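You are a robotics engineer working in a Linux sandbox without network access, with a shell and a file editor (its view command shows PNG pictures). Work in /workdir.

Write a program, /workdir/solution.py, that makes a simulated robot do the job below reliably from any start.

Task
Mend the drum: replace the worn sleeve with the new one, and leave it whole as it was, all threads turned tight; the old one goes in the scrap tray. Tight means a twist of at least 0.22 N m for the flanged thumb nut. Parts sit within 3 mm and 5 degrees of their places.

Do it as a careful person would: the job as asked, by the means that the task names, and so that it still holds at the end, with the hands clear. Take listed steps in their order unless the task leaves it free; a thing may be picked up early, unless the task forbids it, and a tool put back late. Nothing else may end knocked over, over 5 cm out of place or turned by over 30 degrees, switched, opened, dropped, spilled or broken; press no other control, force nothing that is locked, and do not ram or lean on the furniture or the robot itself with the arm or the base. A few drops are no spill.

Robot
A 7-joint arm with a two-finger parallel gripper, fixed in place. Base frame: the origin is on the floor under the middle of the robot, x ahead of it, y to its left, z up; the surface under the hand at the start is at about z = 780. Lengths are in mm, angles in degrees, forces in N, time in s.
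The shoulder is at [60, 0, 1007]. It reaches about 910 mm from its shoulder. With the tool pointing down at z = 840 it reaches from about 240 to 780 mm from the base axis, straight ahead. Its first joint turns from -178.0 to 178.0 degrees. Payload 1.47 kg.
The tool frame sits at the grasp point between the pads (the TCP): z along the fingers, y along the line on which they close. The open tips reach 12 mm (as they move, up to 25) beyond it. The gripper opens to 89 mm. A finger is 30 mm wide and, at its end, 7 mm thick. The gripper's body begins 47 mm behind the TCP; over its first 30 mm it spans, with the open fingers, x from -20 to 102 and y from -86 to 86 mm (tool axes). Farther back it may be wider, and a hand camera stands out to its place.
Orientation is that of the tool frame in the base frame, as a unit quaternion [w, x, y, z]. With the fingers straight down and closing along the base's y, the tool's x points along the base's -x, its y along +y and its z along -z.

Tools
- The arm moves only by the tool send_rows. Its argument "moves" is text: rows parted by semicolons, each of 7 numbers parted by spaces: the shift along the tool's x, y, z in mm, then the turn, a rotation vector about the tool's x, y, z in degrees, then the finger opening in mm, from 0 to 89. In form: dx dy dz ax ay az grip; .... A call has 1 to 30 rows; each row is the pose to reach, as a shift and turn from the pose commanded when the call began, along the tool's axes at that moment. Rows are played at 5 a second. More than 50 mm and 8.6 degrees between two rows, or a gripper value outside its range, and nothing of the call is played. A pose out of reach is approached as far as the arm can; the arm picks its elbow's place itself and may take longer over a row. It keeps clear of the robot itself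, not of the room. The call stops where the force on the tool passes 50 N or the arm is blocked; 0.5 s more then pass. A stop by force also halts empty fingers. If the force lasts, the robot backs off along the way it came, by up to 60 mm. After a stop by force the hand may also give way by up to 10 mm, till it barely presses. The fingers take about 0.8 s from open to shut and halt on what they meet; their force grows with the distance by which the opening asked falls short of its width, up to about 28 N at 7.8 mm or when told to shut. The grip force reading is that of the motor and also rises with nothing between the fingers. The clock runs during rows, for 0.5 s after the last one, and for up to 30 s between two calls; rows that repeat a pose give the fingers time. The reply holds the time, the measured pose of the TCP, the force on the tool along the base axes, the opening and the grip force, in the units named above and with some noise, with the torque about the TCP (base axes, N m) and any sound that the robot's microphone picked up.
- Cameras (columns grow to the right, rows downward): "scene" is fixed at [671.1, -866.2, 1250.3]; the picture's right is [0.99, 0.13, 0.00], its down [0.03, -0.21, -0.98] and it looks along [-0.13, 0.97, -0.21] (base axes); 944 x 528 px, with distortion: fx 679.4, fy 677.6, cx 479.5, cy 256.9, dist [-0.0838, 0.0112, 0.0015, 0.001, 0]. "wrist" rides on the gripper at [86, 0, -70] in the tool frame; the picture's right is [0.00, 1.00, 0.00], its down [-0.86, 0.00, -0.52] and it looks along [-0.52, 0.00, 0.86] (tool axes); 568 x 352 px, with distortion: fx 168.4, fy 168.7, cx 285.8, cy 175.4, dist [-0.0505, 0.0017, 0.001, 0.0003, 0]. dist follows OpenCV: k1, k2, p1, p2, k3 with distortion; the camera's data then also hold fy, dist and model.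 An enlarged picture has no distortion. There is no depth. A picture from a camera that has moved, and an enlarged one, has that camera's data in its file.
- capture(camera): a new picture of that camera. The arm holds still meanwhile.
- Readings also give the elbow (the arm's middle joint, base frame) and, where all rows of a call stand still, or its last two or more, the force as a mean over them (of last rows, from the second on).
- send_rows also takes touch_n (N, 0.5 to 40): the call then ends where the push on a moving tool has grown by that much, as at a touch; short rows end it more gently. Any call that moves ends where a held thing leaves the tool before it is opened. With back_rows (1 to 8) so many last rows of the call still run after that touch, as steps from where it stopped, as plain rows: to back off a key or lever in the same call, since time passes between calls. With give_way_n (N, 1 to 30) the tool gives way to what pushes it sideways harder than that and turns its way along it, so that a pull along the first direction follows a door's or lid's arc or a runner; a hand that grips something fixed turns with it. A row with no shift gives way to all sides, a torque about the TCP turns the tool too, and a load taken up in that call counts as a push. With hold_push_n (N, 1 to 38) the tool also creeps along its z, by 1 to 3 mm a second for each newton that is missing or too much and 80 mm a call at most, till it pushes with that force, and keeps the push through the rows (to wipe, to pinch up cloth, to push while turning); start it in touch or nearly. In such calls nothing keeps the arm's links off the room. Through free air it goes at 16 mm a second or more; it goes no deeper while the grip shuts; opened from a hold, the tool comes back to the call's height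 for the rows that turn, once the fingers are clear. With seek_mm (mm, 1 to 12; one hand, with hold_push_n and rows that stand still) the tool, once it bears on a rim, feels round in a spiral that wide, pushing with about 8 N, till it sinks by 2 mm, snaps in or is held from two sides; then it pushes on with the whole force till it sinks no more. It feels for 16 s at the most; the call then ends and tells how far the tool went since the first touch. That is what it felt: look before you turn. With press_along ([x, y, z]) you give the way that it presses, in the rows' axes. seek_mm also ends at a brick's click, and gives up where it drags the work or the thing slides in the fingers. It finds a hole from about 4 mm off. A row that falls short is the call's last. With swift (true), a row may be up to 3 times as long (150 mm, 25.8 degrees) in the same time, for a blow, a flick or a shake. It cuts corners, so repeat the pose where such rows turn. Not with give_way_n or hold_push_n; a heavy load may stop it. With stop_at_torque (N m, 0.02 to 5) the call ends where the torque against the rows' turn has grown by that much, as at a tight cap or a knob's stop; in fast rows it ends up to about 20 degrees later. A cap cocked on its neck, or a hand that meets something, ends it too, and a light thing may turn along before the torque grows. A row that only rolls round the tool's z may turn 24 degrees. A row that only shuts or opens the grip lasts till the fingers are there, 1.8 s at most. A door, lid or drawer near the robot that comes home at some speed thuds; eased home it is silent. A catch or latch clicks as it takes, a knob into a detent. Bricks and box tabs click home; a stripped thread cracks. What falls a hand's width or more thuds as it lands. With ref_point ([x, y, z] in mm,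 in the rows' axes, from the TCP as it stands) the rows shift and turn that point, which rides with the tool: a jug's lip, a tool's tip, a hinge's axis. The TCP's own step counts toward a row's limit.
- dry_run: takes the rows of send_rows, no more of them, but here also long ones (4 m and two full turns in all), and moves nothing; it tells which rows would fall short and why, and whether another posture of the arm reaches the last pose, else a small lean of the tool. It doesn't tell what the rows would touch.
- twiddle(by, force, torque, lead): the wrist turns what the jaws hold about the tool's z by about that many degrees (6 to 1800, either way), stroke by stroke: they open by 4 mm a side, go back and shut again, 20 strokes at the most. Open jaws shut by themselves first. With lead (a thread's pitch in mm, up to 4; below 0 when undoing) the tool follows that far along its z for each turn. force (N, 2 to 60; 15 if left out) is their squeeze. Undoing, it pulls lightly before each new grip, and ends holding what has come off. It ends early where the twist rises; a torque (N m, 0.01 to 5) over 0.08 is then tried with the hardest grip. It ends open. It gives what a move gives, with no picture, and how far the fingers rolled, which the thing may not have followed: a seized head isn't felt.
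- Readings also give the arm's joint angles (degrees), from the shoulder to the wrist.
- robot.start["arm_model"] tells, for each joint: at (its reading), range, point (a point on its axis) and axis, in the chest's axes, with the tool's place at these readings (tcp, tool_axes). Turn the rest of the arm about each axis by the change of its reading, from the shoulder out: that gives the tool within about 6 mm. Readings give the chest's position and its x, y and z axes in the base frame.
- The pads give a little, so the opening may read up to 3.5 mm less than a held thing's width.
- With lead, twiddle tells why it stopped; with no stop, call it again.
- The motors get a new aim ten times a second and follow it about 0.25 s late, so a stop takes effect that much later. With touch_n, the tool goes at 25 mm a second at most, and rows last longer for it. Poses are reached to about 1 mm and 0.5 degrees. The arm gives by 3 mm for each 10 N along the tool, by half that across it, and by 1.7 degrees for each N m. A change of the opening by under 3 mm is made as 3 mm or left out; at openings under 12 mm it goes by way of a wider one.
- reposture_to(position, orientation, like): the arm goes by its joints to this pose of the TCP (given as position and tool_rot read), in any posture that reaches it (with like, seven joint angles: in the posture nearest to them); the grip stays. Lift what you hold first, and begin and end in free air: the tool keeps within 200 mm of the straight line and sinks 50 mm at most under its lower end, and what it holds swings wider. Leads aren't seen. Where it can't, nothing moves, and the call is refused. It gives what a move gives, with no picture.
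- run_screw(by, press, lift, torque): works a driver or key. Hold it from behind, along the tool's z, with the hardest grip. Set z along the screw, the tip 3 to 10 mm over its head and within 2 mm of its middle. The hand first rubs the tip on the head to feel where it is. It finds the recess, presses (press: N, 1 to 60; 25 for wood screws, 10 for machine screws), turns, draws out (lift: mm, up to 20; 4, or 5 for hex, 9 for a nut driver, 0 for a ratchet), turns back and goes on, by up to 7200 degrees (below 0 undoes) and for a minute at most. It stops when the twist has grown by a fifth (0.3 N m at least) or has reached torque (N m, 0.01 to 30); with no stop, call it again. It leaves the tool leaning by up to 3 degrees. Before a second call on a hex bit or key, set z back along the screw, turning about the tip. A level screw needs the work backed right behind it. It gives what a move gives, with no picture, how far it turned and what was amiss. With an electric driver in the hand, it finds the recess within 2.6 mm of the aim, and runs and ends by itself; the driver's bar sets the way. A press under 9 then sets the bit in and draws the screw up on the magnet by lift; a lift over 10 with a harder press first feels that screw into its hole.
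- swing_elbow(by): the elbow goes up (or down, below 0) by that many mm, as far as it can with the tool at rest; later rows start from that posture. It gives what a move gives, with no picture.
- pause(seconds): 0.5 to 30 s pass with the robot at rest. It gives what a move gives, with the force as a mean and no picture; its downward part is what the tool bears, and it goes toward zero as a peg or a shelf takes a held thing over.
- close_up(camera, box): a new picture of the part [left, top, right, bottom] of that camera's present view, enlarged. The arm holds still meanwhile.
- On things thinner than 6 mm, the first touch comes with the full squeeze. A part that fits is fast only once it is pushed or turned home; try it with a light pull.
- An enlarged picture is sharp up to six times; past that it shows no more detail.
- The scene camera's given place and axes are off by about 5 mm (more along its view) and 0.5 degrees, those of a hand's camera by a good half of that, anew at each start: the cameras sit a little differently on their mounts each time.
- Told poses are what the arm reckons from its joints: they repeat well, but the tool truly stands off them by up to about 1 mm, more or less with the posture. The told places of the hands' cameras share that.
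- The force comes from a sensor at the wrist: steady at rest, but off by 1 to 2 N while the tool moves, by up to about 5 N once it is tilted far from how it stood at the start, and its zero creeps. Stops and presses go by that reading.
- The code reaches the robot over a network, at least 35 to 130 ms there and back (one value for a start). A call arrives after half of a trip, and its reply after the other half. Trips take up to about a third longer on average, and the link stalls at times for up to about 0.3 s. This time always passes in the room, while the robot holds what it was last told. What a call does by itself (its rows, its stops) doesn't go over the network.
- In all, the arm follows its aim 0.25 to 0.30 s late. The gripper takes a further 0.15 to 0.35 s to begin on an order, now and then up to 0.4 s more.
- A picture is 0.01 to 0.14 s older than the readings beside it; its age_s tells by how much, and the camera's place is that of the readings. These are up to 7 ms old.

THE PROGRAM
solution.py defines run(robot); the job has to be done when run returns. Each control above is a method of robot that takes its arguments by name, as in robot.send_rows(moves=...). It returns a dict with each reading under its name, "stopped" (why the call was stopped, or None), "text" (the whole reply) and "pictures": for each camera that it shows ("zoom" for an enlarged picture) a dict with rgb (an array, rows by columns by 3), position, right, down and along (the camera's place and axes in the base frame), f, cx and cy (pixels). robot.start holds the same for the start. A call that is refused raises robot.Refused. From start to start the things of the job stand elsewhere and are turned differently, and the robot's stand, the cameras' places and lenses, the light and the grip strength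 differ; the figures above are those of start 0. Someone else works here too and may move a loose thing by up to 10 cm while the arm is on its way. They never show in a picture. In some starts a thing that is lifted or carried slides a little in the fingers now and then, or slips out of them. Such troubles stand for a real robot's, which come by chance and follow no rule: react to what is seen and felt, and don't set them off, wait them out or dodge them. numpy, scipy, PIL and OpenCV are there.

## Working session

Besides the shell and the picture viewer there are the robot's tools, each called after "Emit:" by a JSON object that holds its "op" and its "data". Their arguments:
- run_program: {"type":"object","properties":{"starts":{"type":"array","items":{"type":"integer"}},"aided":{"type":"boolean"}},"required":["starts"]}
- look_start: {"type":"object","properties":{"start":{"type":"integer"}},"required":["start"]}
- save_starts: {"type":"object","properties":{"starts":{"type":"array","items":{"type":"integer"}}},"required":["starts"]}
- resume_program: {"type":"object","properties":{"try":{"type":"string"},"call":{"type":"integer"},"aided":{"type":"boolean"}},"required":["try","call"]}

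Start 0 reads:
clock: 0.0
position: [186.4, 337.1, 1198.5]
tool_rot: [0.0, 0.0, 1.0, 0.0]
ft_force: [0.0, 0.0, -0.1]
wrist_torque: [0.0, 0.0, 0.0]
gripper_width: 88.8
finger_force: 0.1
joint angles: [69.5, -17.2, 0.0, 96.0, 0.0, 101.3, -110.6]
elbow: [47.0, -34.1, 1301.9]
chest position: [-0.1, 0.1, 1007.0]
chest axes: [[1.0, 0.0, 0.0], [0.0, 1.0, 0.0], [0.0, 0.0, 1.0]]
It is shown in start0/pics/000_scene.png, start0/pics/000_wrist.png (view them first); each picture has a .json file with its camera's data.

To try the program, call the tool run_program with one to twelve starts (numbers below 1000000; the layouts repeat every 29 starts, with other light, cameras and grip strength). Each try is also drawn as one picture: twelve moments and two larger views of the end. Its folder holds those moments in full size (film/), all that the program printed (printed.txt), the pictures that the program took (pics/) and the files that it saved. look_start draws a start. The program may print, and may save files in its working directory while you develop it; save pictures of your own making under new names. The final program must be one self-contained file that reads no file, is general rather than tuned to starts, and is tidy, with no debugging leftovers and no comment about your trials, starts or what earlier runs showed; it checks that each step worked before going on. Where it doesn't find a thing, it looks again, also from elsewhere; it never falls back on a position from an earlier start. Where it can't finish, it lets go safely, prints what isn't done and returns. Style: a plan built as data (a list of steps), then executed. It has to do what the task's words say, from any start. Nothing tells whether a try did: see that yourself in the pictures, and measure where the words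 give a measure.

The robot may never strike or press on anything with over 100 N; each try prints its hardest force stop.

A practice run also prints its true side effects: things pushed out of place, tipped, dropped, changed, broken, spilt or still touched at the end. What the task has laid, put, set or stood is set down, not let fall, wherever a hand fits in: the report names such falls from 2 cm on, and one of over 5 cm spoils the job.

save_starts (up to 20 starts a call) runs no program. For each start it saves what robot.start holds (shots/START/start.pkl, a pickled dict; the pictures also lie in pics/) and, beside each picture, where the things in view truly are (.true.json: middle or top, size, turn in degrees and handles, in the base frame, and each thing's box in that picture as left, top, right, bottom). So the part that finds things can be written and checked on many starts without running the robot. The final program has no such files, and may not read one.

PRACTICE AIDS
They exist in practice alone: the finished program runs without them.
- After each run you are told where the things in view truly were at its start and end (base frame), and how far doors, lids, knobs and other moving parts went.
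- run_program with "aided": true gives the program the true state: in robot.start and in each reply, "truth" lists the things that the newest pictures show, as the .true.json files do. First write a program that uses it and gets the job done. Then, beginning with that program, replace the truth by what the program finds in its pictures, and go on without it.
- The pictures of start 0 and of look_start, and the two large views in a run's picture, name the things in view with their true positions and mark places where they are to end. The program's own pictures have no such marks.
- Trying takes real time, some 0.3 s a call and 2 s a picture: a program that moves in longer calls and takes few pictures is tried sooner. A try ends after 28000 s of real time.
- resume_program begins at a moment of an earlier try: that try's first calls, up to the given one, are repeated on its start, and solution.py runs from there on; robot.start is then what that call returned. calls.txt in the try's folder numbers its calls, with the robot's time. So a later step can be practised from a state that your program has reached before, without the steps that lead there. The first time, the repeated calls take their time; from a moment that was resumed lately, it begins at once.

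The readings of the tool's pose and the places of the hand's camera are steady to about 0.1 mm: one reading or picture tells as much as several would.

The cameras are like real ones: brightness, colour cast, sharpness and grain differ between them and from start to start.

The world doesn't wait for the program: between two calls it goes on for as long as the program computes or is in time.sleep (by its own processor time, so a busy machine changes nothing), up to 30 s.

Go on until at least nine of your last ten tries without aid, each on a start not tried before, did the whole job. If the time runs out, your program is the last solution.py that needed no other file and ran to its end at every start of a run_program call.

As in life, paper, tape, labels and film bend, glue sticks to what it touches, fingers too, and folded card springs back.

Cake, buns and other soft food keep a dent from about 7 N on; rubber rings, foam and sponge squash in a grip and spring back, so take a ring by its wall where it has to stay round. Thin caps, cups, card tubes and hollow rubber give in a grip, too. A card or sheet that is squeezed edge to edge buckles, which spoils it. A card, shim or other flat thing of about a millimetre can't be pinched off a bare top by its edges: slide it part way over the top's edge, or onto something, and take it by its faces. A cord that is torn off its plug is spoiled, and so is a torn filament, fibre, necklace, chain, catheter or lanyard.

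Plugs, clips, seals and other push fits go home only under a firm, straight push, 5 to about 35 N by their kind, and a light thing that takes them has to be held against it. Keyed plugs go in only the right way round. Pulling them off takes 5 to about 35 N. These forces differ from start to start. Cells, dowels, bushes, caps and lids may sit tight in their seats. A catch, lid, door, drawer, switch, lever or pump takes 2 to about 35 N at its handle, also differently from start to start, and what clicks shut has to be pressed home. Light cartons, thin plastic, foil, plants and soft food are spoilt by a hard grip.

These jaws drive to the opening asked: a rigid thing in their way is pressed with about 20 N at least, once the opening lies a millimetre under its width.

```bash
cd /workdir && ls -laR . | head -50 && cat start0/pics/*.json
```

```text
.:
total 16
drwxr-xr-x  4 agent agent 4096 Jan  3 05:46 .
drwxr-xr-x 22 root  root  4096 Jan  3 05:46 ..
drwxr-xr-x  2 agent agent 4096 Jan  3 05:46 pics
drwxr-xr-x  3 agent agent 4096 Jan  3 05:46 start0

./pics:
total 8
drwxr-xr-x 2 agent agent 4096 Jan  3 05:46 .
drwxr-xr-x 4 agent agent 4096 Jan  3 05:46 ..

./start0:
total 12
drwxr-xr-x 3 agent agent 4096 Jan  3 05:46 .
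drwxr-xr-x 4 agent agent 4096 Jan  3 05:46 ..
drwxr-xr-x 2 agent agent 4096 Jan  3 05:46 pics

./start0/pics:
total 1052
drwxr-xr-x 2 agent agent   4096 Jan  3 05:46 .
drwxr-xr-x 3 agent agent   4096 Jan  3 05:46 ..
-rw-r--r-- 1 agent agent    272 Jan  1  1970 000_scene.json
-rw-r--r-- 1 agent agent 745437 Jan  1  1970 000_scene.png
-rw-r--r-- 1 agent agent    269 Jan  1  1970 000_wrist.json
-rw-r--r-- 1 agent agent 313641 Jan  1  1970 000_wrist.png
{"position": [671.1, -866.2, 1250.3], "right": [0.991, 0.1342, 0.0], "down": [0.0282, -0.2083, -0.9776], "along": [-0.1312, 0.9688, -0.2102], "f": 679.4, "cx": 479.5, "cy": 256.9, "fy": 677.6, "dist": [-0.0838, 0.0112, 0.0015, 0.001, 0], "model": "radial", "age_s": 0.117}{"position": [98.8, 336.4, 1268.0], "right": [-0.0004, 1.0, -0.0003], "down": [0.855, 0.0005, 0.5186], "along": [0.5186, -0.0001, -0.855], "f": 168.4, "cx": 285.8, "cy": 175.4, "fy": 168.7, "dist": [-0.0505, 0.0017, 0.001, 0.0003, 0], "model": "radial", "age_s": 0.022}
```

View /workdir/start0/pics/000_scene.png

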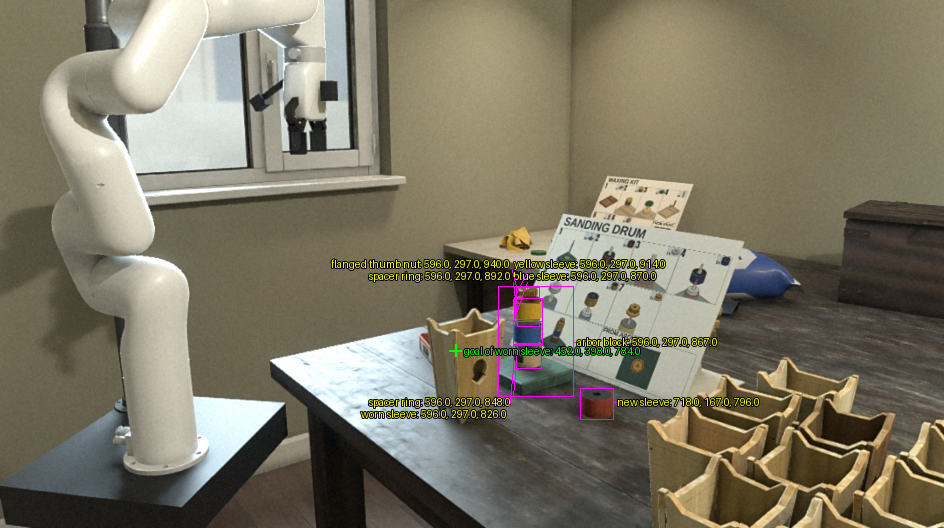

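View /workdir/start0/pics/000_wrist.png

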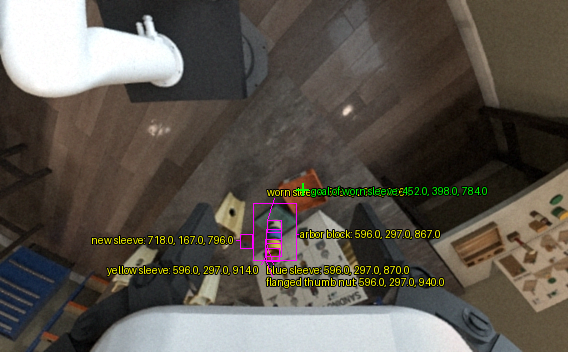

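Emit:
{"op": "save_starts", "data": {"starts": [0,1,2,3,4,5,6,7,8,9,10,11,12,13,14,15,16,17,18,19]}}

```text
shots/0: start.pkl, pics/000_scene.true.json, pics/000_wrist.true.json
shots/1: start.pkl, pics/000_scene.true.json, pics/000_wrist.true.json
shots/2: start.pkl, pics/000_scene.true.json, pics/000_wrist.true.json
shots/3: start.pkl, pics/000_scene.true.json, pics/000_wrist.true.json
shots/4: start.pkl, pics/000_scene.true.json, pics/000_wrist.true.json
shots/5: start.pkl, pics/000_scene.true.json, pics/000_wrist.true.json
shots/6: start.pkl, pics/000_scene.true.json, pics/000_wrist.true.json
shots/7: start.pkl, pics/000_scene.true.json, pics/000_wrist.true.json
shots/8: start.pkl, pics/000_scene.true.json, pics/000_wrist.true.json
shots/9: start.pkl, pics/000_scene.true.json, pics/000_wrist.true.json
shots/10: start.pkl, pics/000_scene.true.json, pics/000_wrist.true.json
shots/11: start.pkl, pics/000_scene.true.json, pics/000_wrist.true.json
shots/12: start.pkl, pics/000_scene.true.json, pics/000_wrist.true.json
shots/13: start.pkl, pics/000_scene.true.json, pics/000_wrist.true.json
shots/14: start.pkl, pics/000_scene.true.json, pics/000_wrist.true.json
shots/15: start.pkl, pics/000_scene.true.json, pics/000_wrist.true.json
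shots/16: start.pkl, pics/000_scene.true.json, pics/000_wrist.true.json
shots/17: start.pkl, pics/000_scene.true.json, pics/000_wrist.true.json
shots/18: start.pkl, pics/000_scene.true.json, pics/000_wrist.true.json
shots/19: start.pkl, pics/000_scene.true.json, pics/000_wrist.true.json
```

```bash
cd /workdir && ls -R shots/0; cat shots/0/pics/*.true.json; python3 -c "
import pickle
d=pickle.load(open('shots/0/start.pkl','rb'))
for k,v in d.items():
    if k=='pictures':
        for c,p in v.items():
            print(c,{a:(b.shape if a=='rgb' else b) for a,b in p.items()})
    else: print(k,v)
"; nproc; free -g; python3 -V; pip list 2>/dev/null
```

```text
shots/0:
pics
start.pkl

shots/0/pics:
000_scene.json
000_scene.png
000_scene.true.json
000_wrist.json
000_wrist.png
000_wrist.true.json
{"time_s": 0.0, "things": [{"name": "arbor block", "centre": [596.0, 297.0, 867.0], "size": [120.0, 120.0, 174.0], "yaw": -47.0, "tilt": 0, "foot_top_z": [780.0, 953.0], "box": [498, 286, 573, 396]}, {"name": "new sleeve", "centre": [718.0, 167.0, 796.0], "size": [50.0, 48.0, 32.0], "yaw": -43.0, "tilt": 0, "foot_top_z": [780.0, 812.0], "box": [580, 388, 613, 419]}, {"name": "spacer ring", "centre": [596.0, 297.0, 848.0], "size": [40.0, 38.0, 12.0], "yaw": -47.0, "tilt": 0, "foot_top_z": [842.0, 854.0], "box": [517, 343, 539, 350]}, {"name": "blue sleeve", "centre": [596.0, 297.0, 870.0], "size": [50.0, 48.0, 32.0], "yaw": -47.0, "tilt": 0, "foot_top_z": [854.0, 886.0], "box": [513, 321, 542, 345]}, {"name": "spacer ring", "centre": [596.0, 297.0, 892.0], "size": [40.0, 38.0, 12.0], "yaw": -47.0, "tilt": 0, "foot_top_z": [886.0, 898.0], "box": [517, 319, 539, 326]}, {"name": "yellow sleeve", "centre": [596.0, 297.0, 914.0], "size": [50.0, 48.0, 32.0], "yaw": -47.0, "tilt": 0, "foot_top_z":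 [898.0, 930.0], "box": [514, 298, 542, 321]}, {"name": "flanged thumb nut", "centre": [596.0, 297.0, 940.0], "size": [42.0, 40.0, 20.0], "yaw": -47.0, "tilt": 0, "foot_top_z": [930.0, 950.0], "box": [516, 287, 539, 303]}, {"name": "worn sleeve", "centre": [596.0, 297.0, 826.0], "size": [50.0, 48.0, 32.0], "yaw": -47.0, "tilt": 0, "foot_top_z": [810.0, 842.0], "box": [513, 344, 541, 368]}, {"name": "scrap", "top": [452.0, 398.0, 784.0], "size": [124.0, 124.0], "yaw": -63.0}]}{"time_s": 0.0, "things": [{"name": "arbor block", "centre": [596.0, 297.0, 867.0], "size": [120.0, 120.0, 174.0], "yaw": -47.0, "tilt": 0, "foot_top_z": [780.0, 953.0], "box": [253, 203, 296, 260]}, {"name": "new sleeve", "centre": [718.0, 167.0, 796.0], "size": [50.0, 48.0, 32.0], "yaw": -43.0, "tilt": 0, "foot_top_z": [780.0, 812.0], "box": [240, 234, 252, 248]}, {"name": "spacer ring", "centre": [596.0, 297.0, 848.0], "size": [40.0, 38.0, 12.0], "yaw": -47.0, "tilt": 0, "foot_top_z": [842.0, 854.0]}, {"name": "blue sleeve", "centre": [596.0, 297.0, 870.0], "size": [50.0, 48.0, 32.0], "yaw": -47.0, "tilt": 0, "foot_top_z": [854.0, 886.0], "box": [266, 229, 281, 243]}, {"name": "spacer ring", "centre": [596.0, 297.0, 892.0], "size": [40.0, 38.0, 12.0], "yaw": -47.0, "tilt": 0, "foot_top_z": [886.0, 898.0]}, {"name": "yellow sleeve", "centre": [596.0, 297.0, 914.0], "size": [50.0, 48.0, 32.0], "yaw": -47.0, "tilt": 0, "foot_top_z": [898.0, 930.0], "box": [265, 239, 281, 256]}, {"name": "flanged thumb nut", "centre": [596.0, 297.0, 940.0], "size": [42.0, 40.0, 20.0], "yaw": -47.0, "tilt": 0, "foot_top_z": [930.0, 950.0], "box": [266, 248, 279, 261]}, {"name": "worn sleeve", "centre": [596.0, 297.0, 826.0], "size": [50.0, 48.0, 32.0], "yaw": -47.0, "tilt": 0, "foot_top_z": [810.0, 842.0], "box": [267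, 220, 281, 232]}, {"name": "scrap", "top": [452.0, 398.0, 784.0], "size": [124.0, 124.0], "yaw": -63.0}]}stopped None
text clock: 0.0
position: [186.4, 337.1, 1198.5]
tool_rot: [0.0, 0.0, 1.0, 0.0]
ft_force: [0.0, 0.0, -0.1]
wrist_torque: [0.0, 0.0, 0.0]
gripper_width: 88.8
finger_force: 0.1
joint angles: [69.5, -17.2, 0.0, 96.0, 0.0, 101.3, -110.6]
elbow: [47.0, -34.1, 1301.9]
chest position: [-0.1, 0.1, 1007.0]
chest axes: [[1.0, 0.0, 0.0], [0.0, 1.0, 0.0], [0.0, 0.0, 1.0]]
clock 0.0
position [186.4, 337.1, 1198.5]
tool_rot [0.0, 0.0, 1.0, 0.0]
ft_force [0.0, 0.0, -0.1]
wrist_torque [0.0, 0.0, 0.0]
gripper_width 88.8
finger_force 0.1
joint angles [69.5, -17.2, 0.0, 96.0, 0.0, 101.3, -110.6]
elbow [47.0, -34.1, 1301.9]
chest position [-0.1, 0.1, 1007.0]
chest axes [[1.0, 0.0, 0.0], [0.0, 1.0, 0.0], [0.0, 0.0, 1.0]]
scene {'position': array([ 671.1, -866.2, 1250.3]), 'right': array([0.991 , 0.1342, 0.    ]), 'down': array([ 0.0282, -0.2083, -0.9776]), 'along': array([-0.1312,  0.9688, -0.2102]), 'f': 679.4, 'cx': 479.5, 'cy': 256.9, 'fy': 677.6, 'dist': array([-0.0838,  0.0112,  0.0015,  0.001 ,  0.    ]), 'model': 'radial', 'age_s': 0.117, 'rgb': (528, 944, 3)}
wrist {'position': array([  98.8,  336.4, 1268. ]), 'right': array([-4.e-04,  1.e+00, -3.e-04]), 'down': array([8.550e-01, 5.000e-04, 5.186e-01]), 'along': array([ 5.186e-01, -1.000e-04, -8.550e-01]), 'f': 168.4, 'cx': 285.8, 'cy': 175.4, 'fy': 168.7, 'dist': array([-0.0505,  0.0017,  0.001 ,  0.0003,  0.    ]), 'model': 'radial', 'age_s': 0.022, 'rgb': (352, 568, 3)}
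arm_model {'at': [69.48, -17.22, -0.02, 95.96, -0.01, 101.26, -110.56], 'range': [[-175.0, 175.0], [-116.0, 118.0], [-175.0, 175.0], [-3.0, 181.0], [-175.0, 175.0], [-95.0, 178.0], [-175.0, 175.0]], 'point': [[60.0, 0.0, 0.0], [60.0, 0.0, 0.0], [29.6, -81.2, 279.9], [47.2, -34.3, 295.4], [159.7, 266.1, 438.3], [159.7, 266.1, 438.3], [186.4, 337.3, 341.3]], 'axis': [[0.0, 0.0, 1.0], [-0.9365, 0.3506, 0.0], [-0.1038, -0.2773, 0.9552], [-0.9364, 0.3508, 0.0001], [0.3441, 0.9184, 0.1952], [-0.9364, 0.3509, -0.0002], [0.0001, -0.0002, -1.0]], 'slides': [False, False, False, False, False, False, False], 'tcp': [186.4, 337.2, 191.5], 'tool_axes': [[-1.0, -0.0003, -0.0001], [-0.0003, 1.0, -0.0002], [0.0001, -0.0002, -1.0]]}
2
               total        used        free      shared  buff/cache   available
Mem:               3           0           3           0           0           3
Swap:              0           0           0
Python 3.13.15
```

Emit:
{"op": "save_starts", "data": {"starts": [20,21,22,23,24,25,26,27,28,29,30,31,32,33,34,35,36,37,38,39]}}

```text
shots/20: start.pkl, pics/000_scene.true.json, pics/000_wrist.true.json
shots/21: start.pkl, pics/000_scene.true.json, pics/000_wrist.true.json
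shots/22: start.pkl, pics/000_scene.true.json, pics/000_wrist.true.json
shots/23: start.pkl, pics/000_scene.true.json, pics/000_wrist.true.json
shots/24: start.pkl, pics/000_scene.true.json, pics/000_wrist.true.json
shots/25: start.pkl, pics/000_scene.true.json, pics/000_wrist.true.json
shots/26: start.pkl, pics/000_scene.true.json, pics/000_wrist.true.json
shots/27: start.pkl, pics/000_scene.true.json, pics/000_wrist.true.json
shots/28: start.pkl, pics/000_scene.true.json, pics/000_wrist.true.json
shots/29: start.pkl, pics/000_scene.true.json, pics/000_wrist.true.json
shots/30: start.pkl, pics/000_scene.true.json, pics/000_wrist.true.json
shots/31: start.pkl, pics/000_scene.true.json, pics/000_wrist.true.json
shots/32: start.pkl, pics/000_scene.true.json, pics/000_wrist.true.json
shots/33: start.pkl, pics/000_scene.true.json, pics/000_wrist.true.json
shots/34: start.pkl, pics/000_scene.true.json, pics/000_wrist.true.json
shots/35: start.pkl, pics/000_scene.true.json, pics/000_wrist.true.json
shots/36: start.pkl, pics/000_scene.true.json, pics/000_wrist.true.json
shots/37: start.pkl, pics/000_scene.true.json, pics/000_wrist.true.json
shots/38: start.pkl, pics/000_scene.true.json, pics/000_wrist.true.json
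shots/39: start.pkl, pics/000_scene.true.json, pics/000_wrist.true.json
```

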